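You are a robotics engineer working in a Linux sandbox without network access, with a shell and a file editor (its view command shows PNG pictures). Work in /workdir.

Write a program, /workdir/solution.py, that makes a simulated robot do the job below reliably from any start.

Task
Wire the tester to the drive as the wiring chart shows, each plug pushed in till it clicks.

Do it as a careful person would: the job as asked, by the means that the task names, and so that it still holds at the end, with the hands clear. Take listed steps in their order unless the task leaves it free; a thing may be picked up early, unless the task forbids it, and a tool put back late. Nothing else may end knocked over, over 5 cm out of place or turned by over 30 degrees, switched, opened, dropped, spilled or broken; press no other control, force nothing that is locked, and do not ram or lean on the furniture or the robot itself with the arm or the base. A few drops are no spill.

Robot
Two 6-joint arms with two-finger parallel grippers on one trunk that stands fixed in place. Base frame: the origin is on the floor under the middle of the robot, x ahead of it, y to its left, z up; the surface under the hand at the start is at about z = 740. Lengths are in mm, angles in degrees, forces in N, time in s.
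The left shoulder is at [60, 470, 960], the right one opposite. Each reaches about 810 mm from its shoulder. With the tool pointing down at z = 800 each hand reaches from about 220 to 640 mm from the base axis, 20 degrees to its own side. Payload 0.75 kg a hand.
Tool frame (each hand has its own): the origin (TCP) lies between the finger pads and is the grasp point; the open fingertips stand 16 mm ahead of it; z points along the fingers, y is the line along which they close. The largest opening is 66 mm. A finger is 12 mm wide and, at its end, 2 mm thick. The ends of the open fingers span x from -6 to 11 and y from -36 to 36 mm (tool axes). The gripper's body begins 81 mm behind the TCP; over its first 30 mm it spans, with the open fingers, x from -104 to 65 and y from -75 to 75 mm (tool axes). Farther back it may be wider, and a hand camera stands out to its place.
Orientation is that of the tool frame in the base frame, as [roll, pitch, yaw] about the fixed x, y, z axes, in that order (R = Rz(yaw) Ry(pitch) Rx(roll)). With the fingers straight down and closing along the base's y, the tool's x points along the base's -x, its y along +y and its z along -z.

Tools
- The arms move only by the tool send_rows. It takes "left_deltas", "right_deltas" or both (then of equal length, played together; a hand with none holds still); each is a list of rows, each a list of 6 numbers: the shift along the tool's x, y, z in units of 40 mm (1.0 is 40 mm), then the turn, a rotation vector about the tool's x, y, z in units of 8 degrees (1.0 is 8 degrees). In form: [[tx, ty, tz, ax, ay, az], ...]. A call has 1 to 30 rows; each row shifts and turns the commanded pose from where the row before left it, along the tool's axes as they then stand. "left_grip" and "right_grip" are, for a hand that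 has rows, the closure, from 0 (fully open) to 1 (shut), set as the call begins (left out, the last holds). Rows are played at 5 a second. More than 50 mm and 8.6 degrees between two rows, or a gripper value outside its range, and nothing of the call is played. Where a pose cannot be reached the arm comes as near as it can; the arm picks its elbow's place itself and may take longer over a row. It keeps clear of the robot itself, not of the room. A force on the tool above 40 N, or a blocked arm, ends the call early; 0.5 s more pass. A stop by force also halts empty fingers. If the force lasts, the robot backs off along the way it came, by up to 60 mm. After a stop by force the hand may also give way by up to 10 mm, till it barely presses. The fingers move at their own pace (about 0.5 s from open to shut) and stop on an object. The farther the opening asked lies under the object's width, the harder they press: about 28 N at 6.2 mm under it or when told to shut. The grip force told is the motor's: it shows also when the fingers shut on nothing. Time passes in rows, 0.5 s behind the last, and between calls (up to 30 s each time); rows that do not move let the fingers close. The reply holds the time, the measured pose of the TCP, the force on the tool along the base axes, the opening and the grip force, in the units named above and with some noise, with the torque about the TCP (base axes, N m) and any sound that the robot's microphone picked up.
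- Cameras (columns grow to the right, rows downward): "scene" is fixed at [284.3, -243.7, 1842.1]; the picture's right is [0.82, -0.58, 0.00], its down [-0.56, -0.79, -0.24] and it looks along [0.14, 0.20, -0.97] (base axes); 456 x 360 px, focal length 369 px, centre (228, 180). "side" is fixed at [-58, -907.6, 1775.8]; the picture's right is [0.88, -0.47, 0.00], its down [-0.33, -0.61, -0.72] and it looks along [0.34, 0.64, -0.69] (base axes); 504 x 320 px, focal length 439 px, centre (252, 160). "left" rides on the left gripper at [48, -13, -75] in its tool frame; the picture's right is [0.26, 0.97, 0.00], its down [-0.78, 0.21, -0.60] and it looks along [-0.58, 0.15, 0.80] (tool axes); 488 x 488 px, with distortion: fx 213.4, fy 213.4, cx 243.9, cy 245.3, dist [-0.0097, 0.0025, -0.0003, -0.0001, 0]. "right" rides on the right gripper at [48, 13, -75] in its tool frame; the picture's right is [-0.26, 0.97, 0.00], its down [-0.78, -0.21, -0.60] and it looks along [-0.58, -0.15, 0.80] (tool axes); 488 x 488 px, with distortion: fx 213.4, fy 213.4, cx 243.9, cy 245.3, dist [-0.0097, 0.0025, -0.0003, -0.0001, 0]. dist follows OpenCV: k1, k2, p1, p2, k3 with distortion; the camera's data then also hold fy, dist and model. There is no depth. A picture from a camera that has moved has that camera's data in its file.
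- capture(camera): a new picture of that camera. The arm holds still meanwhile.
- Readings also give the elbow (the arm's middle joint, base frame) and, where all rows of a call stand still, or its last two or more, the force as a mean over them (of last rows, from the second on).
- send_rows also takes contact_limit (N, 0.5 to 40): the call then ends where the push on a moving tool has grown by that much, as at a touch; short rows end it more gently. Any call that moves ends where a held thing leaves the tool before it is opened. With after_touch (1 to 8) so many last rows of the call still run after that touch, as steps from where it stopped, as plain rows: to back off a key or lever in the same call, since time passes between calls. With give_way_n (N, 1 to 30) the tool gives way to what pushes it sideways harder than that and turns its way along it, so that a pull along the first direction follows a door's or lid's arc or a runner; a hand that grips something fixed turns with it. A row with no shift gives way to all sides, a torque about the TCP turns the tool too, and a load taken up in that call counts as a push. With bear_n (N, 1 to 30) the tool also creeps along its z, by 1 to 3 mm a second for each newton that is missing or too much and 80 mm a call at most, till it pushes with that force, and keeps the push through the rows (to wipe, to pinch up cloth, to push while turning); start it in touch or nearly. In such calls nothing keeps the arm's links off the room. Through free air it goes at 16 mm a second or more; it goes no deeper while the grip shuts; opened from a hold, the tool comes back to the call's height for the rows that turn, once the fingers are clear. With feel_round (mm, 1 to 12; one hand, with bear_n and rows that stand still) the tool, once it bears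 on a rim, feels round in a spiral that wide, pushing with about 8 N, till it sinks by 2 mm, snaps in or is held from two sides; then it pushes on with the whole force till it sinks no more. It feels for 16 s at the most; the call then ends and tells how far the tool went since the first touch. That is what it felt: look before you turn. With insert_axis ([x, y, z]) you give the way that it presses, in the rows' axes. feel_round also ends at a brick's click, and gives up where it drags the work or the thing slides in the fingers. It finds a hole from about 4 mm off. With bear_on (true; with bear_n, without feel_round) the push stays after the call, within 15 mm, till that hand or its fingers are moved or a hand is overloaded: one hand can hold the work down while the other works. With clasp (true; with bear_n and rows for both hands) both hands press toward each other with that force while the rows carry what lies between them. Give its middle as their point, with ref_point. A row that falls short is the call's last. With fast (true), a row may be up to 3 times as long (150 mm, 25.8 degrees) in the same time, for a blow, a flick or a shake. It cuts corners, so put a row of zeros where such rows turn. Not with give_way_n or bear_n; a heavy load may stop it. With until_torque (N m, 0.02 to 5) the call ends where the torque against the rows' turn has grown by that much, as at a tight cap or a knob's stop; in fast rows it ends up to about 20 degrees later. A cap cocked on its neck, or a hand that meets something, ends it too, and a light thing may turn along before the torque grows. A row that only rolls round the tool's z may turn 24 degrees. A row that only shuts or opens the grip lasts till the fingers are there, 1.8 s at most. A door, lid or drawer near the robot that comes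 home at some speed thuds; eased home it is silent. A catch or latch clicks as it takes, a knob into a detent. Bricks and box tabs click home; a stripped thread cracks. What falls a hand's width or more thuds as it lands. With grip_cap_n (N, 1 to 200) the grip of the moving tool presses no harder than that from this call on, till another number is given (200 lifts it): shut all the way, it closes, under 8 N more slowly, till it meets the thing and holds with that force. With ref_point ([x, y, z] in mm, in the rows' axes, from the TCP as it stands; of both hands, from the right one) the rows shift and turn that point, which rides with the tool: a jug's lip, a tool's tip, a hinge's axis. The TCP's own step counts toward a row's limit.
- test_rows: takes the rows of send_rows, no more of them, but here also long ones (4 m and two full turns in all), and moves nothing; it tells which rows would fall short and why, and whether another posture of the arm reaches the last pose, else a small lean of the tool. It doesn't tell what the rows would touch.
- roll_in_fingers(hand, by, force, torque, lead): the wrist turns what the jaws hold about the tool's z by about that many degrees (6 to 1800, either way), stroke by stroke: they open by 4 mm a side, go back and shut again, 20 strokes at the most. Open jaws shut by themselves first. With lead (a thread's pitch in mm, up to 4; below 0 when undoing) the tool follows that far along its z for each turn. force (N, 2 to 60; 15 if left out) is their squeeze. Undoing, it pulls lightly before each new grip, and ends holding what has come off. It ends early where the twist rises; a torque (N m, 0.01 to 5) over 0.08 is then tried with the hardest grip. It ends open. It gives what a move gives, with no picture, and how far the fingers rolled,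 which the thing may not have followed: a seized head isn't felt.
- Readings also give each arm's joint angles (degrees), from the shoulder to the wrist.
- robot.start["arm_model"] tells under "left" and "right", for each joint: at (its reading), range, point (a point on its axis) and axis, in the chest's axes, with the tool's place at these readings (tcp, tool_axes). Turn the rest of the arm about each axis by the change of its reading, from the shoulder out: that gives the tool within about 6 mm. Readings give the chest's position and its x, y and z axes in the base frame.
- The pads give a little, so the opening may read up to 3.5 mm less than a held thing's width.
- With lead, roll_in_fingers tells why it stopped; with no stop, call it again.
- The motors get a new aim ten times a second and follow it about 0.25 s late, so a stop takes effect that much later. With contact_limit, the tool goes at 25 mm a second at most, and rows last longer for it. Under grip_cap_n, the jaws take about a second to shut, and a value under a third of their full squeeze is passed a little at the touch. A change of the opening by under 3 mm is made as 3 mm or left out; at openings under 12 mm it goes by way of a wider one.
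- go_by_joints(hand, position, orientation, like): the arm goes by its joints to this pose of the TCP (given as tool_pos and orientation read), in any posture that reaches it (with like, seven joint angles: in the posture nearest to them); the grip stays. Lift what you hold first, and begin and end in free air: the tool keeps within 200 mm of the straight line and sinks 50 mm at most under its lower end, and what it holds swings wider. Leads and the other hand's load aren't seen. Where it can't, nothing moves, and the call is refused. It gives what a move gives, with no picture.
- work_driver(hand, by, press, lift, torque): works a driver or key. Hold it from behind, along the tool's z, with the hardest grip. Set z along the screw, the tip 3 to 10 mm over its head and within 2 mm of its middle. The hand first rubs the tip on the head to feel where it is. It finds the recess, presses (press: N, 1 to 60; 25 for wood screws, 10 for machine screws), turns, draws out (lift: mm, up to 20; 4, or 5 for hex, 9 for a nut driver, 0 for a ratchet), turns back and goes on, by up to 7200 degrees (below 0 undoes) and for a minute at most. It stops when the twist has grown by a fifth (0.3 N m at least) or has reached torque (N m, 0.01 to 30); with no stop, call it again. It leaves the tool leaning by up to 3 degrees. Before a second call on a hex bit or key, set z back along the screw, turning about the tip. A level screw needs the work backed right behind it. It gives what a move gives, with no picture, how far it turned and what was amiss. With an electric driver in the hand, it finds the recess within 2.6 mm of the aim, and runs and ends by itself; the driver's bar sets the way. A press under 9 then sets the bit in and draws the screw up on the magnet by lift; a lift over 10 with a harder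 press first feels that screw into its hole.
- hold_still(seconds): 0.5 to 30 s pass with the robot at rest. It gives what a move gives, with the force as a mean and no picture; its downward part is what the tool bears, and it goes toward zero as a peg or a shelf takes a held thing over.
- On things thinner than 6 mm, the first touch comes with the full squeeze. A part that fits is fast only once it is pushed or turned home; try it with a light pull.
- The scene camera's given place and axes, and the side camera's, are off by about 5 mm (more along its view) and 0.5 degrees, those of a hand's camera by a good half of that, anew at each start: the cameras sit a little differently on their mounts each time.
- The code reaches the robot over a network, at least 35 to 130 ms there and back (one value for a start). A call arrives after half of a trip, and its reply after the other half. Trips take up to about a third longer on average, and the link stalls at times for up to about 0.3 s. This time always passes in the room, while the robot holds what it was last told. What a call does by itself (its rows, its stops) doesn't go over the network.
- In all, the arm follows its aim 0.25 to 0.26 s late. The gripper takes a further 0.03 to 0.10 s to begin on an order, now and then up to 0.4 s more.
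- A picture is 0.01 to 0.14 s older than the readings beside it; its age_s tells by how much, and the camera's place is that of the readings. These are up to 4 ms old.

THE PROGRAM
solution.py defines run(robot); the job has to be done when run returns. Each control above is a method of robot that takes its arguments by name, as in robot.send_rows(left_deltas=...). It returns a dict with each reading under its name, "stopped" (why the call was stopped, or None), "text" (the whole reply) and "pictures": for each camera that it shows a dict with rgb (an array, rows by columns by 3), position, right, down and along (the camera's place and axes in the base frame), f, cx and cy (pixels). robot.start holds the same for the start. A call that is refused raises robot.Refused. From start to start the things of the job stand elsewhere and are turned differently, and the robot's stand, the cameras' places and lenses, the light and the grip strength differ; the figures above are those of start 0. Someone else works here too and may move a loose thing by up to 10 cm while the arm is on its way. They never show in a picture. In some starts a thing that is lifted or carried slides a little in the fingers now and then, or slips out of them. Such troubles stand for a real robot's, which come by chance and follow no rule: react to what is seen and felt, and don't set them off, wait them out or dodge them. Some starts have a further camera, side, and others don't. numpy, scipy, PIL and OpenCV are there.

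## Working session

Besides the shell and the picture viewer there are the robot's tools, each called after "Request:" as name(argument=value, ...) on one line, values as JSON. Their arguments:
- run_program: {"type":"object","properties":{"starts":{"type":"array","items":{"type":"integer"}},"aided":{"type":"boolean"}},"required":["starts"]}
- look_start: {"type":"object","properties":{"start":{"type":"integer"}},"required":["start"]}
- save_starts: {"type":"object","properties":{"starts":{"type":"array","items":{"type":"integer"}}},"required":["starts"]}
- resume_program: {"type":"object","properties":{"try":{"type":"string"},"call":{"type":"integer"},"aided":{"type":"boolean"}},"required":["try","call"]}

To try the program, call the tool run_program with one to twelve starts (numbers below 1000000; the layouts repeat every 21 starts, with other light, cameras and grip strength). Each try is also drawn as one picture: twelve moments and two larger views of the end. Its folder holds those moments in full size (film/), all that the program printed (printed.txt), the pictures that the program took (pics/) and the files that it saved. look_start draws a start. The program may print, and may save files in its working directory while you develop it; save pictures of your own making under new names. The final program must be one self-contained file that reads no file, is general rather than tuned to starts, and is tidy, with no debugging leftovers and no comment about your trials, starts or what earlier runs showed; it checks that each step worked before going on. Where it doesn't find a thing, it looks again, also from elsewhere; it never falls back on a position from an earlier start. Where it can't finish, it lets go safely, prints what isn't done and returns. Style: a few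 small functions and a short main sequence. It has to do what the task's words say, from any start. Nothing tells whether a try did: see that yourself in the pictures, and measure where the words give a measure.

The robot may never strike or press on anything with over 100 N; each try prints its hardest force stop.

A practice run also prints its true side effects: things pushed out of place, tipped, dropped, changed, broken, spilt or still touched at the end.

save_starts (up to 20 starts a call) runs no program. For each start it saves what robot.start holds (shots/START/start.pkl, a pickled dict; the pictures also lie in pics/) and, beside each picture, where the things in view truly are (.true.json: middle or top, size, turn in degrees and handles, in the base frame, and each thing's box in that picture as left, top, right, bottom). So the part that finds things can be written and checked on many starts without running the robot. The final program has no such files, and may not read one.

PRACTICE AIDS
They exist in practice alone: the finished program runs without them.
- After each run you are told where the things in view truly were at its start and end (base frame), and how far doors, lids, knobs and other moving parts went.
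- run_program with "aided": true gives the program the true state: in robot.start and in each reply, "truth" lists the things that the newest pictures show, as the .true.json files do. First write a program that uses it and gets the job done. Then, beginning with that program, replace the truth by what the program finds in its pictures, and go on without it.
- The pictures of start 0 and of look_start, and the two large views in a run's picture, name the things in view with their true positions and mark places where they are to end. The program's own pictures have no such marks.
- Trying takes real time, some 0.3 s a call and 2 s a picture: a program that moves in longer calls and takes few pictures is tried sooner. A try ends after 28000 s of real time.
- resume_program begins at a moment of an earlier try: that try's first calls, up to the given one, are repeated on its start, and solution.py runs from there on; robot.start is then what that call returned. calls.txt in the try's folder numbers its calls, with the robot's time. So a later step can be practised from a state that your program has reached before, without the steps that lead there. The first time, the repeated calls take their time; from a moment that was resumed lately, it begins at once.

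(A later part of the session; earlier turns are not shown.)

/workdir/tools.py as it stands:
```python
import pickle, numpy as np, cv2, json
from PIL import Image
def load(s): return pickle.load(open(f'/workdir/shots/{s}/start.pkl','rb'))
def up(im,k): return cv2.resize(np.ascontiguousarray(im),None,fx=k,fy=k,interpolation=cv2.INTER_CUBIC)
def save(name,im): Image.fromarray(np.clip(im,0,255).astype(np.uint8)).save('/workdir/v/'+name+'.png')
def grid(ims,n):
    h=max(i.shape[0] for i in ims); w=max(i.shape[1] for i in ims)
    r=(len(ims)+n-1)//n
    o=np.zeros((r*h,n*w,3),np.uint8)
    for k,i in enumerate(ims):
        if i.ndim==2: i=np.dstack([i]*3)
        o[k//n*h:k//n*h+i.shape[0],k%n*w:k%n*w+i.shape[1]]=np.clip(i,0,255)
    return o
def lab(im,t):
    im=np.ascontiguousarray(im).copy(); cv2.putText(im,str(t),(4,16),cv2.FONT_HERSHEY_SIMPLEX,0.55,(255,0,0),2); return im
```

```bash
cd /workdir && ls && df -h . | tail -1 && wc -l src/*.py && cat src/a_core.py
```

```text
__pycache__
build
cache1.pkl
cal1.pkl
charts.pkl
exp
off.py
pics
py
runs
scene.pkl
shots
solution.py
src
start0
tools.py
v
/dev/vda        252G  3.0G   79G   4% /
  220 src/a_core.py
   62 src/b_calib.py
  102 src/c_sockets.py
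   79 src/d_chart.py
   91 src/e_survey.py
  102 src/f_plugs.py
  105 src/g_plan.py
  144 src/h_work.py
  905 total
"""Wire the tester to the drive as the wiring chart shows.

Poses are 4 x 4 matrices in the base frame; lengths are in mm, angles in degrees.
"""
import collections
import functools
import itertools

import cv2
import numpy as np
from scipy import ndimage
from scipy.optimize import least_squares, linear_sum_assignment
from scipy.spatial.transform import Rotation

UP = np.array([0.0, 0.0, 1.0])
JOINTS = [0, 1, 3, 4, 5, 6]
FRICTION = np.array([0.27, 0.62, 0.45, 0.11, 0.13, 0.28])  # how far each joint trails its command
STIFFNESS = np.array([1.33, 4.5, 4.1, 1.0, 1.45, 0.5])     # N m for each degree that a joint lags
# A finger in the tool frame, level by level: z, front x, back x, inner y and outer y, both from the pad.
FINGER = np.array([(-75, -36, 22, 5, 32), (-62, -30, 22, 4.5, 28), (-30, -19, 21, 2.6, 19), (16, -2, 9, 0, 2)])


# ---------------------------------------------------------------- geometry

def unit(v):
    return np.asarray(v, float) / np.linalg.norm(v, axis=-1, keepdims=True)


def frame(position=(0, 0, 0), rotation=np.eye(3)):
    pose = np.eye(4)
    pose[:3, :3], pose[:3, 3] = rotation, position
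    return pose


def turn(rotvec):
    return cv2.Rodrigues(np.radians(np.asarray(rotvec, float)))[0]


def rotvec(rotation):
    return Rotation.from_matrix(rotation).as_rotvec(degrees=True)


def place(pose, points):
    return np.asarray(points, float) @ pose[:3, :3].T + pose[:3, 3]


def hand_pose(position, yaw=0.0, tilt=0.0, roll=0.0):
    """Fingers down and leaning forward by tilt, the camera looking toward yaw."""
    lean = Rotation.from_euler('ZXY', [yaw, roll, -tilt], degrees=True).as_matrix()
    return frame(position, lean @ np.diag([-1.0, 1.0, -1.0]))


def raised(pose, height):
    return frame(height * UP) @ pose


def line(start, end, step=30.0, step_turn=6.5):
    """Poses along the straight way from start to end, without the first."""
    shift, spin = end[:3, 3] - start[:3, 3], rotvec(end[:3, :3] @ start[:3, :3].T)
    count = int(max(np.linalg.norm(shift) / step, np.linalg.norm(spin) / step_turn)) + 1
    return [frame(start[:3, 3] + shift * k / count, turn(spin * k / count) @ start[:3, :3])
            for k in range(1, count + 1)]


# ---------------------------------------------------------------- arms

class Arm:
    """One arm, steered by its true pose: the readings corrected by `errors`."""

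    def __init__(self, robot, side):
        self.robot, self.side, self.sign = robot, side, 1 if side == 'left' else -1
        model, chest = robot.start['arm_model'][side], robot.start['chest position']
        self.zero = np.array(model['at'])[JOINTS]
        self.limits = np.array(model['range'])[JOINTS]
        self.pivots = np.array(model['point'])[JOINTS] + chest
        self.axes = unit(np.array(model['axis'])[JOINTS])
        self.tool = frame(np.add(model['tcp'], chest), turn(rotvec(np.transpose(model['tool_axes']))))
        self.errors = np.zeros(15)  # joint zeros, camera shift, camera turn, shift of the arm
        self.trail = np.zeros(6)    # -1 to 1: on which side of its friction each joint rests
        self.read(robot.start)
        camera = robot.start['pictures'][side]
        given = frame(camera['position'], np.transpose([camera[k] for k in ('right', 'down', 'along')]))
        self.mount = np.linalg.inv(self.forward(self.joints)[0]) @ given
        self.mount[:3, :3] = turn(rotvec(self.mount[:3, :3]))

    def forward(self, joints):
        """The tool's pose at these joint angles, and its Jacobian."""
        pose, axes, pivots = np.eye(4), [], []
        for axis, pivot, angle in zip(self.axes, self.pivots, joints - self.zero):
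            axes.append(pose[:3, :3] @ axis)
            pivots.append(place(pose, pivot))
            spin = turn(axis * angle)
            pose = pose @ frame(pivot - spin @ pivot, spin)
        pose = pose @ self.tool
        return pose, np.vstack([np.radians(np.cross(axes, pose[:3, 3] - pivots)).T, np.transpose(axes)])

    def inverse(self, goal, joints):
        """The joint angles near the given ones that reach goal, or None."""
        for _ in range(40):
            pose, jacobian = self.forward(joints)
            miss = np.r_[goal[:3, 3] - pose[:3, 3], rotvec(goal[:3, :3] @ pose[:3, :3].T)]
            if np.abs(miss).max() < 0.005:
                return joints
            step = np.linalg.lstsq(jacobian, miss, rcond=None)[0]
            joints = joints + step * min(1.0, 20 / np.abs(step).max())
        return None

    def read(self, reply):
        self.reply, self.width = reply, reply[self.side + '_grip_width']
        angles = np.array(reply[self.side + '_joint angles'])[JOINTS]
        rotation = Rotation.from_euler('xyz', reply[self.side + '_orientation'], degrees=True)
        finer = self.inverse(frame(reply[self.side + '_tool_pos'], rotation.as_matrix()), angles)
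        self.joints = angles if finer is None or np.abs(finer - angles).max() > 3 else finer

    def pose(self, joints=None):
        joints = self.joints if joints is None else joints
        return frame(self.errors[12:]) @ self.forward(joints + self.errors[:6])[0]

    def lens(self):
        """The camera's pose in the tool frame."""
        return self.mount @ frame(self.errors[6:9], turn(self.errors[9:12]))

    def joints_for(self, pose, near):
        joints = self.inverse(frame(-self.errors[12:]) @ pose, near + self.errors[:6])
        return None if joints is None else joints - self.errors[:6]

    def strain(self, point, force):
        """By how much the command has to lead each joint for the tool to push with this force at a point."""
        pose, jacobian = self.forward(self.joints + self.errors[:6])
        moment = np.degrees(jacobian[:3].T @ force) + jacobian[3:].T @ np.cross(point - pose[:3, 3], force)
        return moment / 1000 / STIFFNESS

    def plan(self, goals, step=30.0):
        """Joint angles along straight lines through the goals, or None where they leave the reach."""
        path, start = [self.joints], self.pose()
        for goal in goals:
            for pose in line(start, goal, step):
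                joints = self.joints_for(pose, path[-1])
                if joints is None or np.abs(joints - np.clip(joints, *self.limits.T)).max() > 0:
                    return None
                path.append(joints)
            start = goal
        return path

    def send(self, commands, rest, grip=None):
        """Play commanded joint angles, of which the first is the one that holds now."""
        rows, last = [], self.forward(commands[0])[0]
        for command in commands[1:]:
            for pose in line(last, self.forward(command)[0], 45, 8):
                change, last = np.linalg.inv(last) @ pose, pose
                rows.append(np.r_[change[:3, 3] / 40, rotvec(change[:3, :3]) / 8].tolist())
        rows += [[0.0] * 6] * rest
        closure = {} if grip is None else {self.side + '_grip': float(1 - grip / 66)}
        for first in range(0, len(rows), 30):
            self.read(self.robot.send_rows(**{self.side + '_deltas': rows[first:first + 30]}, **closure))
            if self.reply['stopped']:
                self.trail = np.zeros(6)
                return False
        return True

    def play(self, path, rest=1, grip=None):
        """Send the joints along a path, each led by as much as its friction holds it back."""
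        commands = [path[0] + self.trail * FRICTION]
        for before, joints in zip(path, path[1:]):
            lead = np.clip((joints - before) / 0.06, -1, 1)
            self.trail = self.trail + (np.sign(lead) - self.trail) * lead ** 2
            commands.append(joints + self.trail * FRICTION)
        return self.send(commands, rest, grip)

    def grip(self, opening):
        return self.send([self.joints + self.trail * FRICTION], 4, opening)

    def move(self, *goals, step=30.0, **options):
        path = self.plan(goals, step)
        return path is not None and self.play(path, **options)

    def look(self):
        return Picture(self, self.robot.capture(camera=self.side)['pictures'][self.side])


class Picture:
    """An undistorted picture from a hand's camera."""

    def __init__(self, arm, data):
        self.arm, self.joints, self.width = arm, arm.joints, arm.width
        self.matrix = np.array([[data['f'], 0, data['cx']],
                                [0, data.get('fy', data['f']), data['cy']], [0, 0, 1.0]])
        size = data['rgb'].shape[1::-1]
        maps = cv2.initUndistortRectifyMap(self.matrix, np.array(data.get('dist', np.zeros(5)), float),
                                           None, self.matrix, size, cv2.CV_32FC1)
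        self.rgb = cv2.remap(data['rgb'], *maps, cv2.INTER_CUBIC, borderMode=cv2.BORDER_REPLICATE)
        self.grey = cv2.cvtColor(self.rgb, cv2.COLOR_RGB2GRAY)
        self.features = None

    def camera(self):
        return self.arm.pose(self.joints) @ self.arm.lens()

    def project(self, points):
        seen = place(np.linalg.inv(self.camera()), points)
        seen[..., 2] = np.maximum(seen[..., 2], 1.0)
        return (seen[..., :2] / seen[..., 2:]) * self.matrix.diagonal()[:2] + self.matrix[:2, 2]

    def rays(self, pixels):
        """Directions of these pixels in the camera's own axes."""
        return unit(np.c_[pixels, np.ones(len(pixels))] @ np.linalg.inv(self.matrix).T)

    def clear(self, margin=2):
        """The pixels that the fingers leave free."""
        clear = np.ones(self.grey.shape, np.uint8)
        for side in (-1, 1):
            corners = [(x, side * (y + self.width / 2 + 0.5), z) for z, *rest in FINGER for x in rest[:2] for y in rest[2:]]
            pixels = self.project(place(self.arm.pose(self.joints), corners))
            cv2.fillConvexPoly(clear, cv2.convexHull(np.int32(pixels.round())), 0)
        return cv2.erode(clear, np.ones((2 * margin + 1, 2 * margin + 1)), borderValue=0)

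    def sample(self, image, points):
        """The values of an image of this picture at 3D points (rows by columns by 3), and where it sees them."""
        pixels = self.project(points).astype(np.float32)
        return (cv2.remap(image.astype(np.float32), pixels, None, cv2.INTER_LINEAR),
                cv2.remap(self.clear(), pixels, None, cv2.INTER_NEAREST) > 0)
```

```bash
cd /workdir && cat src/f_plugs.py src/g_plan.py
```

```text
# ---------------------------------------------------------------- plugs

# A plug's pose has its origin in the middle of the coloured barrel and its x axis toward the tip.
TIP = 32.0
LYING = 7.4  # height of the axis of a plug that lies on the table
# What has the lead's colour, as cylinders (from x, to x, radius): barrel, shoulder, boot and cable.
PARTS = np.array([(-11.5, 11, 7.3), (-14.5, -11, 6.0), (-20, -14, 4.2), (-25, -20, 3.5), (-45, -25, 2.5)])


def colour_share(rgb, seen, colour):
    """From 0 to 1: how much of each pixel has a lead's colour. The lighter pixels are taken for the table."""
    light = rgb[seen][np.argsort(rgb[seen].min(1))]
    shade = rgb / np.median(light[len(light) // 2:], axis=0)
    tint, own = shade - shade.mean(-1, keepdims=True), colour - colour.mean()
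    strength = np.linalg.norm(tint, axis=-1) + 1e-6
    if np.ptp(colour) < 0.15:
        dark = (1 - shade.max(-1)) * np.clip(3 - strength / 0.05, 0, 1)
        return np.clip((dark / np.clip(np.percentile(dark[seen], 97), 0.5, 0.7) - 0.5) / 0.35, 0, 1)
    strength *= np.clip((21 - np.degrees(np.arccos(np.clip(tint @ unit(own) / strength, -1, 1)))) / 8, 0, 1)
    return np.clip(strength / max(np.percentile(strength[seen], 97), np.linalg.norm(own) * 0.8) * 1.25 - 0.1, 0, 1)


def passes_by(plug, eye, rays):
    """How far each ray from the eye passes outside the coloured parts of a plug."""
    eye, rays = place(np.linalg.inv(plug), eye), rays @ plug[:3, :3]
    slant = np.hypot(rays[:, 1], rays[:, 2]) + 1e-6
    aside = abs(eye[1] * rays[:, 2] - eye[2] * rays[:, 1]) / slant
    along = eye[0] - rays[:, 0] * (rays[:, 1:] @ eye[1:]) / slant ** 2
    first, last, radius = PARTS.T[..., None]
    chord = np.sqrt(np.maximum(radius ** 2 - aside ** 2, 0)) * abs(rays[:, 0])
    return np.maximum(aside - radius, (abs(along - (first + last) / 2) - (last - first) / 2) * slant - chord).min(0)


class Patch:
    """The pixels of a picture round a point where a plug of some colour may be."""

    def __init__(self, picture, centre, colour):
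        camera = picture.camera()
        self.eye = camera[:3, 3]
        self.pixel = (centre - self.eye) @ camera[:3, 2] / picture.matrix[0, 0]
        pixels = np.argwhere(picture.clear(1))[:, ::-1]
        pixels = pixels[abs(pixels - picture.project(centre)).max(1) < 70 / self.pixel]
        rays = picture.rays(pixels) @ camera[:3, :3].T
        near = np.linalg.norm(np.cross(rays, centre - self.eye), axis=1) < 40
        self.rays, rgb = rays[near], picture.rgb[pixels[near, 1], pixels[near, 0]].astype(float)
        self.share = colour_share(rgb, np.ones(len(rgb), bool), colour) if len(rgb) else np.zeros(0)

    def expected(self, plug, swell=0.0):
        """The share that each pixel would have with the plug at this pose."""
        return 0.5 - 0.5 * np.tanh(passes_by(plug, self.eye, self.rays) / self.pixel - swell)

    def match(self, plug):
        """Up to 1: how well the pixels on and round a plug at this pose agree with it."""
        expected, near = self.expected(plug), passes_by(plug, self.eye, self.rays) < 5
        return 1 - (((expected - self.share)[near] ** 2).sum() + 1) / ((expected ** 2).sum() + 1)


def fit_plug(patches, guess, spread):
    """The pose that fits the patches; spread is how far it may shift along and turn about the axes of guess."""
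    def pose(change):
        return guess @ frame(change[:3] * spread[:3], turn(change[3:6] * spread[3:]))

    def misses(change):
        return np.concatenate([p.expected(pose(change), 0.5 * change[6]) - p.share for p in patches] + [change])

    return pose(least_squares(misses, np.zeros(7), x_scale=1.0, ftol=1e-4, max_nfev=25).x)


def lying_plug(patch, centre):
    """The plug that lies near a point, whichever way it points."""
    turns = [frame(centre, turn(yaw * UP)) @ frame([2, 0, 0]) for yaw in range(0, 360, 15)]
    turns.sort(key=lambda plug: ((patch.expected(plug) - patch.share) ** 2).sum())
    other = next(plug for plug in turns if plug[:3, 0] @ turns[0][:3, 0] < 0)
    return max((fit_plug([patch], plug, [4, 4, 0, 0, 0, 12]) for plug in (turns[0], other)), key=patch.match)


def spot_plugs(picture, colour, bench):
    """The plugs of one colour that a picture shows lying on the table, each after its match."""
    eye = picture.camera()[:3, 3]
    points = sheet([400, eye[1], bench.table + LYING], np.array([0, 1, 0]), np.array([1, 0, 0]), 640, 540, 2)
    flat, seen = picture.sample(picture.rgb, points)
    share = colour_share(flat, seen, colour) * seen
    blob = ndimage.gaussian_filter(share, 2.2) - ndimage.gaussian_filter(share, 8)
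    peaks = (blob == ndimage.maximum_filter(blob, 11)) & (blob > 0.35) & ndimage.binary_erosion(seen, iterations=8)
    for centre in points[peaks]:
        to_housings, to_plugs = bench.gaps(centre + np.arange(0, 120, 4)[:, None] * unit(eye - centre))
        if to_housings > 0 and (to_plugs[bench.filled] > 0).all():
            patch = Patch(picture, centre, colour)
            plug = lying_plug(patch, centre)
            yield patch.match(plug), plug


def loose_plugs(pictures, lead, bench):
    """The best matches for the plugs of a lead that aren't in their sockets, from left to right."""
    spots = [spot for p in pictures for spot in spot_plugs(p, bench.colours[lead], bench) if spot[0] > 0.75]
    plugs = []
    for _, plug in sorted(spots, key=lambda spot: 0.04 * bench.failures_at(spot[1]) - spot[0]):
        if all(np.linalg.norm((plug - other)[:3, 3]) > 18 for other in plugs):
            plugs.append(plug)
    return sorted(plugs[:len(bench.open_sockets(lead))], key=lambda plug: -plug[1, 3])


# ---------------------------------------------------------------- planning

TILTS = (6, 13, 20, 28, 36)                       # how far the fingers lean toward the tip of the plug
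TAKING_ROLLS = (0, -12, 12, -24, 24)              # how far the hand may roll round the plug
SEATING_ROLLS = (0, -12, 12, -24, 24, -36, 36, -45, 45)
OPENING = 24.0
SEATED = 12.0  # how deep the tip goes into a socket
# The gripper's body in the tool frame (from, to): rail, motor and camera.
BODY = [((-22, -77, -102), (22, 77, -73)), ((-118, -40, -130), (-60, 40, -95)), ((22, -35, -100), (65, 35, -73))]

Way = collections.namedtuple('Way', 'cost tilt roll to_plugs')
Job = collections.namedtuple('Job', 'cost arm plug socket tilt taking_roll seating_roll')


@functools.cache
def hand_points():
    """Points on the outside of the gripper, in the tool frame."""
    z = np.arange(16, -75, -6)
    front, back, _, outer = (np.interp(z, FINGER[:, 0], column) for column in FINGER.T[1:])
    fingers = [np.c_[x, side * (OPENING / 2 + outer), z] for x in np.linspace(front, back, 4) for side in (-1, 1)]
    body = [list(itertools.product(*np.linspace(low, high, 9).T[:2], (low[2], high[2]))) for low, high in BODY]
    return np.vstack(fingers + body)


def grip_pose(plug, tilt, roll, height=np.inf):
    """The tool's pose round a plug, with the fingertips at most so far below the plug's axis."""
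    lean, side = np.radians([tilt, abs(roll)])
    depth = ((height - 10 * np.sin(side)) / np.cos(side) - 9 * np.sin(lean)) / np.cos(lean)
    return plug @ hand_pose((0, 0, 0), 0, tilt, roll) @ frame((0, 0, min(depth, 6.0) - 16))


def plug_at(socket, gap):
    """A plug's pose with its tip so far before a socket."""
    return socket @ frame((-TIP - gap, 0, 0))


def posture_cost(arm, pose):
    """Grows as the arm, at this pose, nears a joint's limit or a singular posture."""
    yaw = np.degrees(np.arctan2(-pose[0, 1], pose[1, 1]))
    joints = arm.joints_for(pose, arm.zero + [0, 0, 0, 0, -30, arm.sign * yaw])
    if joints is None or joints[4] < 0:
        return np.inf
    margin = min((joints - arm.limits[:, 0]).min(), (arm.limits[:, 1] - joints).min())
    ease = np.linalg.svd(arm.forward(joints)[1] / np.c_[[np.radians(300)] * 3 + [1] * 3], compute_uv=False)[-1]
    return 2 / margin + (0.14 / ease) ** 2 if margin > 1 and ease > 0.07 else np.inf


def nearness_cost(gap):
    return np.where(gap > 1.5, (5 / np.maximum(gap, 1.5)) ** 2, np.inf)


def ways(arm, bench, plug, rolls, height, retreat):
    """The ways in which an arm can hold a plug at this pose and move by retreat clear of the housings."""
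    for tilt, roll in itertools.product(TILTS, rolls):
        pose = grip_pose(plug, tilt, roll, height)
        to_housings, to_plugs = bench.gaps(np.vstack([place(pose, hand_points()) + shift for shift in retreat]))
        cost = nearness_cost(to_housings) + (roll / rolls[-1] * 1.6) ** 2 + ((tilt - 13) / 25) ** 2
        if cost < np.inf:
            cost += posture_cost(arm, pose)
        if cost < np.inf:
            yield Way(cost, tilt, roll, to_plugs)


def taking_ways(arm, bench, plug):
    return list(ways(arm, bench, plug, TAKING_ROLLS, LYING, np.arange(0, 70, 12)[:, None] * UP))


@functools.cache
def seating_ways(arm, bench, socket):
    pose = bench.sockets[socket]
    return list(ways(arm, bench, plug_at(pose, -SEATED), SEATING_ROLLS, LYING, [0, -20 * pose[:3, 0]]))


def best_job(plug, socket, takings, bench, filled):
    """The cheapest way to bring a plug to a socket with one arm while those sockets are filled."""
    def costs(options):
        return [(way.cost + nearness_cost(way.to_plugs[filled]).sum(), way) for way in options]

    jobs = [Job(first + second, arm, plug, socket, taking.tilt, taking.roll, seating.roll)
            for arm, options in takings.items()
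            for (first, taking), (second, seating) in itertools.product(costs(options), costs(seating_ways(arm, bench, socket)))
            if taking.tilt == seating.tilt]
    return min(jobs, key=lambda job: job.cost, default=Job(np.inf, None, plug, socket, 0, 0, 0))


def next_job(arms, bench, pictures):
    """Of the plugs in view, the job that is easy and stands least in the way of the others, or None."""
    tasks = []
    for lead in range(len(bench.colours)):
        sockets = bench.open_sockets(lead)
        plugs = loose_plugs(pictures, lead, bench) if len(sockets) else []
        if len(plugs) == len(sockets):
            tasks += [(plug, socket, {arm: taking_ways(arm, bench, plug) for arm in arms})
                      for plug, socket in zip(plugs, sockets)]

    def burden(job):
        filled = bench.filled | (np.arange(len(bench.filled)) == job.socket)
        others = sum(min(best_job(*task, bench, filled).cost, 20) for task in tasks if task[1] != job.socket)
        from_sockets = min(np.linalg.norm((job.plug - socket)[:3, 3]) for socket in bench.sockets)
        return others + 1.1 * min(job.cost, 20) + from_sockets / 200 + 2 * bench.failures_at(job.plug)

    jobs = [best_job(*task, bench, bench.filled) for task in tasks]
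    return min((job for job in jobs if job.cost < np.inf), key=burden, default=None)
```

```bash
cd /workdir && cat src/h_work.py src/e_survey.py; cat off.py exp/dbg.py build py
```

```text
# ---------------------------------------------------------------- handling

CARRY = 75.0   # how high a plug is lifted
AIMS = [(0, 0), (0, 2), (0, -2), (2, 0), (-2, 0), (0, 4), (0, -4)]  # sideways and up from the socket's middle
MOST_LAG = 6.3  # a joint that lags further counts as blocked


def holds_plug(arm):
    return 12.0 < arm.width < 15.2


def in_fingers(plug):
    """A plug's pose in the tool frame once the fingers have centred it."""
    return frame(plug[:3, 3] * [1, 0, 1], turn([0, np.degrees(np.arctan2(-plug[2, 0], plug[0, 0])), 0]))


def take(job, bench):
    """Look at the plug from two heights and grip it. Returns its pose in the tool frame, or None."""
    arm, plug, patches = job.arm, job.plug, []

    def above(height):
        return raised(grip_pose(plug, job.tilt, job.taking_roll, LYING), height)

    if not arm.move(above(150), rest=0, grip=OPENING):
        return None
    for height, spread in ((70, [5, 5, 0, 0, 0, 8]), (24, [3, 3, 2, 0, 5, 5])):
        if not arm.move(above(height), rest=3):
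            return None
        patches.append(Patch(arm.look(), plug[:3, 3], bench.colour(job.socket)))
        plug = fit_plug(patches, plug, spread)
        trace('hover', plug, patches[-1].match(plug), job, bench)  #DBG
        if patches[-1].match(plug) < 0.7:
            return None
    if not (all(arm.move(above(height), rest=2) for height in (10, 3, 0)) and arm.grip(0)):
        return None
    trace('grip', np.linalg.inv(arm.pose()) @ plug, arm, above(0))  #DBG
    return in_fingers(np.linalg.inv(arm.pose()) @ plug) if holds_plug(arm) else None


def carry(arm, bench, goal):
    """Lift the plug, draw it back from the panels and bring it over the tool pose goal."""
    lifted = raised(arm.pose(), bench.table + CARRY + 12 - arm.pose()[2, 3])
    drawn_back = frame((min(0, bench.sockets[2][0, 3] - 90 - lifted[0, 3]), 0, 0)) @ lifted
    return arm.move(lifted, drawn_back, raised(goal, lifted[2, 3] - goal[2, 3]), step=22) and holds_plug(arm)


def push_home(arm, hold, aim):
    """Push harder and harder while the tip follows the socket's line, till it clicks; then take the load off."""
    command, axis, clicked = arm.joints + arm.trail * FRICTION, aim[:3, 0], False
    for force in range(4, 33, 2):
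        tip = place(arm.pose() @ hold, (TIP, 0, 0))
        depth, *aside = (tip - aim[:3, 3]) @ aim[:3, :3]
        joints = arm.joints_for(plug_at(frame(tip, aim[:3, :3]), -0.5) @ np.linalg.inv(hold), arm.joints)
        if clicked or joints is None or np.hypot(*aside) > 4 or (force > 12 and depth < 2.5) or depth > SEATED + 5:
            break
        strain, sideways = arm.strain(tip, force * axis), arm.strain(tip, np.cross(UP, axis))
        strain -= sideways * (strain[0] - np.clip(strain[0], -MOST_LAG, MOST_LAG)) / sideways[0]
        before, command = command, joints + arm.trail * FRICTION + strain
        done = arm.send([before, command], 3)
        clicked = any(sound in arm.reply['text'] for sound in ('snap', 'click'))
        trace('push', force, arm, hold, aim)  #DBG
        if not done:
            return clicked
    arm.send(np.linspace(command, arm.joints, 4), 2)
    arm.trail = np.zeros(6)
    return clicked


def seat(job, bench, hold):
    """Line the plug up with its socket by sight and push it home; after a miss, try beside that place."""
    arm, socket = job.arm, bench.sockets[job.socket]

    def before(aim, gap):
        return plug_at(aim, gap) @ np.linalg.inv(hold)

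    roll = frame(rotation=turn([job.seating_roll, 0, 0]))
    if not carry(arm, bench, before(socket @ roll, 50)):
        return False
    for aside in AIMS:
        if not (arm.move(before(socket @ roll, 30), rest=3) and holds_plug(arm)):
            return False
        picture = arm.look()
        patch = Patch(picture, place(arm.pose(), hold[:3, 3]), bench.colour(job.socket))
        seen = np.linalg.inv(arm.pose()) @ fit_plug([patch], arm.pose() @ hold, [1.5, 0.5, 1.5, 0, 4, 1])
        mouth = sight_socket(picture, socket[:3, 3], socket[:3, 0], 0.4)
        trace('sight', hold, seen, patch.match(arm.pose() @ seen), mouth, socket, job)  #DBG
        hold = in_fingers(seen)
        aim = frame(socket[:3, 3] if mouth is None else mouth, socket[:3, :3]) @ frame((0, *aside)) @ roll
        if not all(arm.move(before(aim, gap), rest=2) for gap in (16, 9, 4, 1, -2)):
            continue
        trace('touch', aside, arm, hold, aim)  #DBG
        if push_home(arm, hold, aim):
            return True
        arm.move(frame(-16 * socket[:3, 0]) @ arm.pose(), step=5)
    return False


def put_down(arm, bench, hold):
    """Lay the plug on the table, away from the panels and within reach of both arms."""
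    spot = frame((bench.sockets[2][0, 3] - 190, MIRROR_Y + 90 * arm.sign, bench.table + LYING + 3), turn(40 * arm.sign * UP))
    goal = spot @ np.linalg.inv(hold)
    return carry(arm, bench, goal) and arm.move(goal, step=15)


def let_go(arm):
    """Open the fingers a little and draw the hand up and back."""
    arm.grip(OPENING)
    clear = arm.pose() @ frame((0, 0, -25))
    arm.move(clear, raised(clear, 60), step=15) or arm.move(raised(arm.pose(), 85), step=15)
    arm.move(frame((-30, 0, 70)) @ arm.pose(), rest=0)


def do_job(job, bench):
    hold = take(job, bench)
    if hold is not None and seat(job, bench, hold):
        bench.filled[job.socket] = True
    else:
        bench.failures.append(job.plug)
        if hold is not None and holds_plug(job.arm):
            put_down(job.arm, bench, hold)
    let_go(job.arm)


# ---------------------------------------------------------------- main sequence

def run(robot):
    arms = [Arm(robot, 'left'), Arm(robot, 'right')]
    bench = survey(arms)
    if bench is None:
        print("Not done: the sockets or the wiring chart couldn't be made out, so no plug is in.")
        return
    for shift in ELSEWHERE * 6:
        if bench.filled.all():
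            break
        pictures = [p for arm in arms for p in tour(arm, mirrored(arm, TOP_VIEWS, shift))]
        job = next_job(arms, bench, pictures)
        trace('job', job, bench)  #DBG
        if job is not None:
            do_job(job, bench)
            park(job.arm)
    for socket in np.flatnonzero(~bench.filled):
        print(f"Not done: socket {socket % 5 + 1} from the left on the {('tester', 'drive')[socket // 5]} has no plug.")


# ---------------------------------------------------------------- survey

# Places of the left hand (x, y, z, yaw, tilt); the right hand's are their mirror images about MIRROR_Y.
TOP_VIEWS = [(360, 460, 980, 0, -20), (360, 300, 980, 0, 10), (360, 140, 980, 0, -20)]
SURVEY_VIEWS = TOP_VIEWS + [
    (420, 95, 1040, 0, 45), (400, 125, 900, 0, 20), (430, 75, 860, 10, 30), (440, 255, 870, -25, 20),
    (340, 335, 920, -35, 25), (340, 185, 840, 0, 15), (380, 95, 900, 40, 15), (400, 215, 900, 75, 5),
    (350, 265, 860, 90, 25)]
MIRROR_Y = -65
ELSEWHERE = [(0, 0, 0), (-40, 50, 10), (-15, -45, 30), (-60, 10, 0)]  # shifts of the views when looking again
SOCKET_HEIGHT = 44.0
# Room taken by the tester or the drive, round its middle socket: the panel, and what rises behind it.
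HOUSING = np.array([((0, -116, -60), (200, 116, 52)), ((30, -116, -60), (200, 116, 88))])


class Bench:
    """The sockets (the tester's first), the lead that each takes, and which have their plug."""

    def __init__(self, rows, colours, leads):
        self.sockets = [frame(socket, np.transpose([inward_of(row), np.cross(UP, inward_of(row)), UP]))
                        for row in rows for socket in row]
        self.table = np.mean(rows, (0, 1))[2] - SOCKET_HEIGHT
        self.colours, self.leads, self.filled = colours, leads, np.zeros(len(leads), bool)
        self.failures = []  # where plugs lay when taking them failed

    def colour(self, socket):
        return self.colours[self.leads[socket]]

    def open_sockets(self, lead):
        return np.flatnonzero((self.leads == lead) & ~self.filled)

    def failures_at(self, plug):
        return sum(np.linalg.norm((plug - other)[:3, 3]) < 20 for other in self.failures)

    def gaps(self, points):
        """How near the points come to the housings, and to a plug in each of the sockets."""
        local = np.array([(points - socket[:3, 3]) @ socket[:3, :3] for socket in self.sockets])
        housings = min(np.linalg.norm(local[2::5] - np.clip(local[2::5], *box), axis=2).min() for box in HOUSING)
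        return housings, np.linalg.norm(local - np.clip(local, (-42, 0, 0), 0), axis=2).min(1) - 7.5


def park(arm):
    return arm.move(hand_pose((300, 420 * arm.sign, 1000)), grip=66)


def tour(arm, poses):
    """Pictures from those of the poses that the arm reaches."""
    pictures = [arm.look() for pose in poses if arm.move(pose, rest=3, grip=66)]
    park(arm)
    return pictures


def mirrored(arm, views, shift):
    return [frame(shift) @ hand_pose((x, MIRROR_Y + arm.sign * y, z), arm.sign * yaw, tilt)
            for x, y, z, yaw, tilt in views]


def close_views(arm, row, chart, shift):
    """A view of each socket of a row, then one of the chart."""
    views = []
    for socket in row:
        way = socket - arm.pivots[0]
        yaw = np.degrees(np.arctan2(way[1], way[0])) * 0.55
        views.append(hand_pose(socket + 35 * UP - turn(yaw * UP) @ [65, 0, 0], yaw, 15))
    above = hand_pose(row[2] + [-100, 0, 200], 0, 20)
    facing = hand_pose(chart + [-300, 130 * arm.sign, 160] + shift, -23 * arm.sign, 50)
    return views + [above, facing]


def survey(arms):
    """Calibrate both arms, find the sockets and read the chart. Returns the bench, or None."""
    pictures = []
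    for arm in arms:
        park(arm)
    for shift in ELSEWHERE:
        pictures = pictures[-12:] + [p for arm in arms for p in tour(arm, mirrored(arm, SURVEY_VIEWS, shift))]
        landmarks = calibrate(arms, pictures)
        rows = socket_rows(sweep_for_sockets(pictures))
        if len(rows) < 2:
            continue
        chart = chart_plane(landmarks, np.mean(rows, (0, 1)))
        pictures += [p for arm, row in zip(arms, rows) for p in tour(arm, close_views(arm, row, chart[0], shift))]
        landmarks = calibrate(arms, pictures)
        rows = [refine_row(pictures, row) for row in rows]
        if all(row is not None for row in rows):
            wiring = read_chart(pictures, chart_plane(landmarks, np.mean(rows, (0, 1))), rows)
            if wiring:
                return Bench(rows, *wiring)
    return None
import sys,pickle,glob,time,json,numpy as np
from tools import *
G={}
def loadsrc():
    src=''.join(open(f).read() for f in sorted(glob.glob('/workdir/src/*.py')))
    open('/tmp/allsrc.py','w').write(src); exec(compile(src,'/tmp/allsrc.py','exec'),G); return G
globals().update({k:v for k,v in loadsrc().items() if not k.startswith('__')})
np.set_printoptions(precision=2,suppress=True,linewidth=180)
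class R_: pass
def replay(run):
    D=pickle.load(open(f'/workdir/runs/{run}/log.pkl','rb')); r=R_(); r.start=D['start']
    arms=[Arm(r,s) for s in ('left','right')]; pics=[]
    for n,(name,k,rep) in enumerate(D['log']):
        if name=='capture':
            c=k['camera']
            if c in('left','right'):
                p=Picture(arms[c=='right'],rep['pictures'][c]); p.call=n; p.truth=rep.get('truth'); pics.append(p)
        elif 'left_tool_pos' in rep:
            for a in arms: a.read(rep)
    return arms,pics,D
def truth(s):
    T={}
    for f in glob.glob(f'/workdir/shots/{s}/pics/*.true.json'):
        for t in json.load(open(f))['things']:
            if 'plug' in t['name']: T[(t['name'].split()[0],t['centre'][1]>-50)]=np.array(t['centre'])
    return T
def surveyed(run):
    arms,pics,D=replay(run); C=D['notes'][0]
    for a,e,m in zip(arms,C["err"],C["mount"]): a.errors,a.mount=e,m
    return arms,pics,D,C
SURV={1:'016_start1',**{s:f'017_start{s}' for s in (0,2,3,4,5,6,7,8,9,10)}}
def showpatch(picture,centre,colour,plug=None,size=200):
    P=Patch(picture,centre,colour); px=picture.project(P.eye+100*P.rays).round().astype(int)
    c=picture.project(centre).round().astype(int); h=int(50/P.pixel)+1
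    def crop(im): 
        im=np.pad(im,((h,h),(h,h))+((0,0),)*(im.ndim-2))[c[1]:c[1]+2*h+1,c[0]:c[0]+2*h+1]
        return cv2.resize(im,(size,size),interpolation=cv2.INTER_NEAREST)
    S=np.zeros(picture.grey.shape+(3,))+[0,0,90]; S[px[:,1],px[:,0]]=P.share[:,None]*255
    if plug is not None: S[px[:,1],px[:,0],0]=P.expected(plug)[0]*255
    return np.vstack([crop(picture.rgb),crop(S)]).astype(np.uint8)
yw=lambda P: np.degrees(np.arctan2(P[1,0],P[0,0]))
names=['orange','green','black','yellow','purple']
def full(run):
    arms,pics,D=replay(run); C=D['cal']
    for a,e,m in zip(arms,C['err'],C['mount']): a.errors,a.mount=e,m
    b=Bench.__new__(Bench); b.__dict__.update(C['bench']); b.filled=np.zeros(10,bool); b.failures=[]
    return arms,pics,D,b


import pickle, time, traceback
np.set_printoptions(precision=1, suppress=True, linewidth=200)
DBG=dict(log=[],notes=[],lines=[],t0=time.time())
NAMES=['orange','green','black','yellow','purple']
def say(*a):
    l=' '.join(str(x) for x in a); DBG['lines'].append(l); open('trace.txt','a').write(l+'\n')
class Rec:
    def __init__(s, robot): s.r=robot; s.start=robot.start; s.Refused=robot.Refused
    def __getattr__(s,name):
        f=getattr(s.r,name)
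        def g(**k):
            r=f(**k); DBG['log'].append((name,k,r))
            ex=[l for l in r['text'].split('\n') if l.startswith(('heard','stopped'))]
            if ex and ex!=['heard: snap']: say('   !! call',len(DBG['log']),' | '.join(ex)[:170])
            return r
        return g
def ang(P): return np.degrees([np.arctan2(P[1,0],P[0,0]),-np.arcsin(P[2,0])])
def hl(H): return np.array([H[0,3],H[2,3],np.degrees(np.arctan2(H[2,0],-H[0,0]))])
def tru(lead,near):
    for n,k,r in DBG['log'][::-1]:
        if n=='capture':
            T=[t for t in r.get('truth') or [] if t['name']==NAMES[lead]+' plug']
            if not T: return ''
            t=min(T,key=lambda t:np.linalg.norm(np.array(t['centre'])-near)); return f"true-est {np.array(t['centre'])-near} tilt {t['tilt']}"
def trace(tag,*a):
    n=len(DBG['log'])
    if tag=='job':
        j,b=a; DBG['bench']=b
        if j is None: say('no job',b.filled*1); return
        say(f'JOB call {n} t{j.arm.reply["time"]:.0f} {j.arm.side} {NAMES[b.leads[j.socket]]} s{j.socket} cost {j.cost:.1f} tilt {j.tilt} rolls {j.taking_roll} {j.seating_roll} at',j.plug[:3,3],ang(j.plug))
        DBG['notes'].append((n,tag,j._replace(arm=j.arm.side),b.filled.copy()))
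    elif tag=='hover':
        P,m,j,b=a; say('  hover',P[:3,3]-j.plug[:3,3],'h%.1f'%(P[2,3]-b.table),ang(P),'%.2f'%m,tru(b.leads[j.socket],place(P,(3.5,0,0)))); DBG['notes'].append((n,tag,P,m))
    elif tag=='grip':
        H,arm,T=a; say('  grip w',arm.width,arm.reply[arm.side+'_finger_force'],'hold',hl(H),'y%.1f'%H[1,3],'err',(arm.pose()-T)[:3,3]); DBG['notes'].append((n,tag,H,arm.joints))
    elif tag=='sight':
        H,S,m,mouth,so,j=a; say('  sight hold',hl(S)-hl(H),'y%.1f'%S[1,3],'%.2f'%m,'mouth',None if mouth is None else mouth-so[:3,3],tru(DBG['bench'].leads[j.socket],place(j.arm.pose()@S,(3.5,0,0)))); DBG['notes'].append((n,tag,H,S,m,mouth))
    elif tag in('touch','push'):
        f,arm,H,aim=a; t=(place(arm.pose()@H,(TIP,0,0))-aim[:3,3]); DBG['notes'].append((n,tag,f,arm.joints,H,aim))
        F=np.array(arm.reply.get(arm.side+'_mean force',arm.reply[arm.side+'_ft_force']))
        if tag=='touch': say('  touch',f,t); DBG['p']=[]
        else:
            DBG['p'].append('%d:%.1f'%(f,t[0])); DBG['last']=(t,F)
_push=push_home
def push_home(*a):
    r=_push(*a); say('   push',r,*DBG['p'],*DBG.get('last',())); return r
_survey=survey
def survey(arms):
    DBG['arms']=arms; b=_survey(arms)
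    if b is not None:
        say('survey calls',len(DBG['log']),'real %.0f'%(time.time()-DBG['t0']),b.leads,b.sockets[0][:3,3],b.sockets[9][:3,3])
        DBG['cal']=dict(err=[a.errors for a in arms],mount=[a.mount for a in arms],bench=dict(b.__dict__),calls=len(DBG['log']))
    return b
_run=run
def run(robot):
    try: _run(Rec(robot))
    except Exception: say(traceback.format_exc()); print(traceback.format_exc()[-600:])
    finally:
        pickle.dump(dict(start=robot.start,log=DBG['log'],notes=[(n[0],n[1],tuple(n[2]),n[3]) if n[1]=='job' else n for n in DBG['notes']],cal=DBG.get('cal')),open('log.pkl','wb'))
        L=DBG['lines']; print('jobs',sum(l.startswith('JOB') for l in L),'pushes',sum(l.startswith('   push') for l in L),'ok',sum(l.startswith('   push True') for l in L),'events',sum('!!' in l for l in L),'real %.0f'%(time.time()-DBG['t0']))
#!/bin/bash
cd /workdir
if [ "$1" = final ]; then cat src/*.py | grep -v '#DBG' > solution.py; else cat src/*.py exp/dbg.py > solution.py; fi
python3 -m py_compile solution.py && wc -l solution.py
#!/bin/bash
cd /workdir; PYTHONPATH=/workdir:$PYTHONPATH exec python3 "$@"
```

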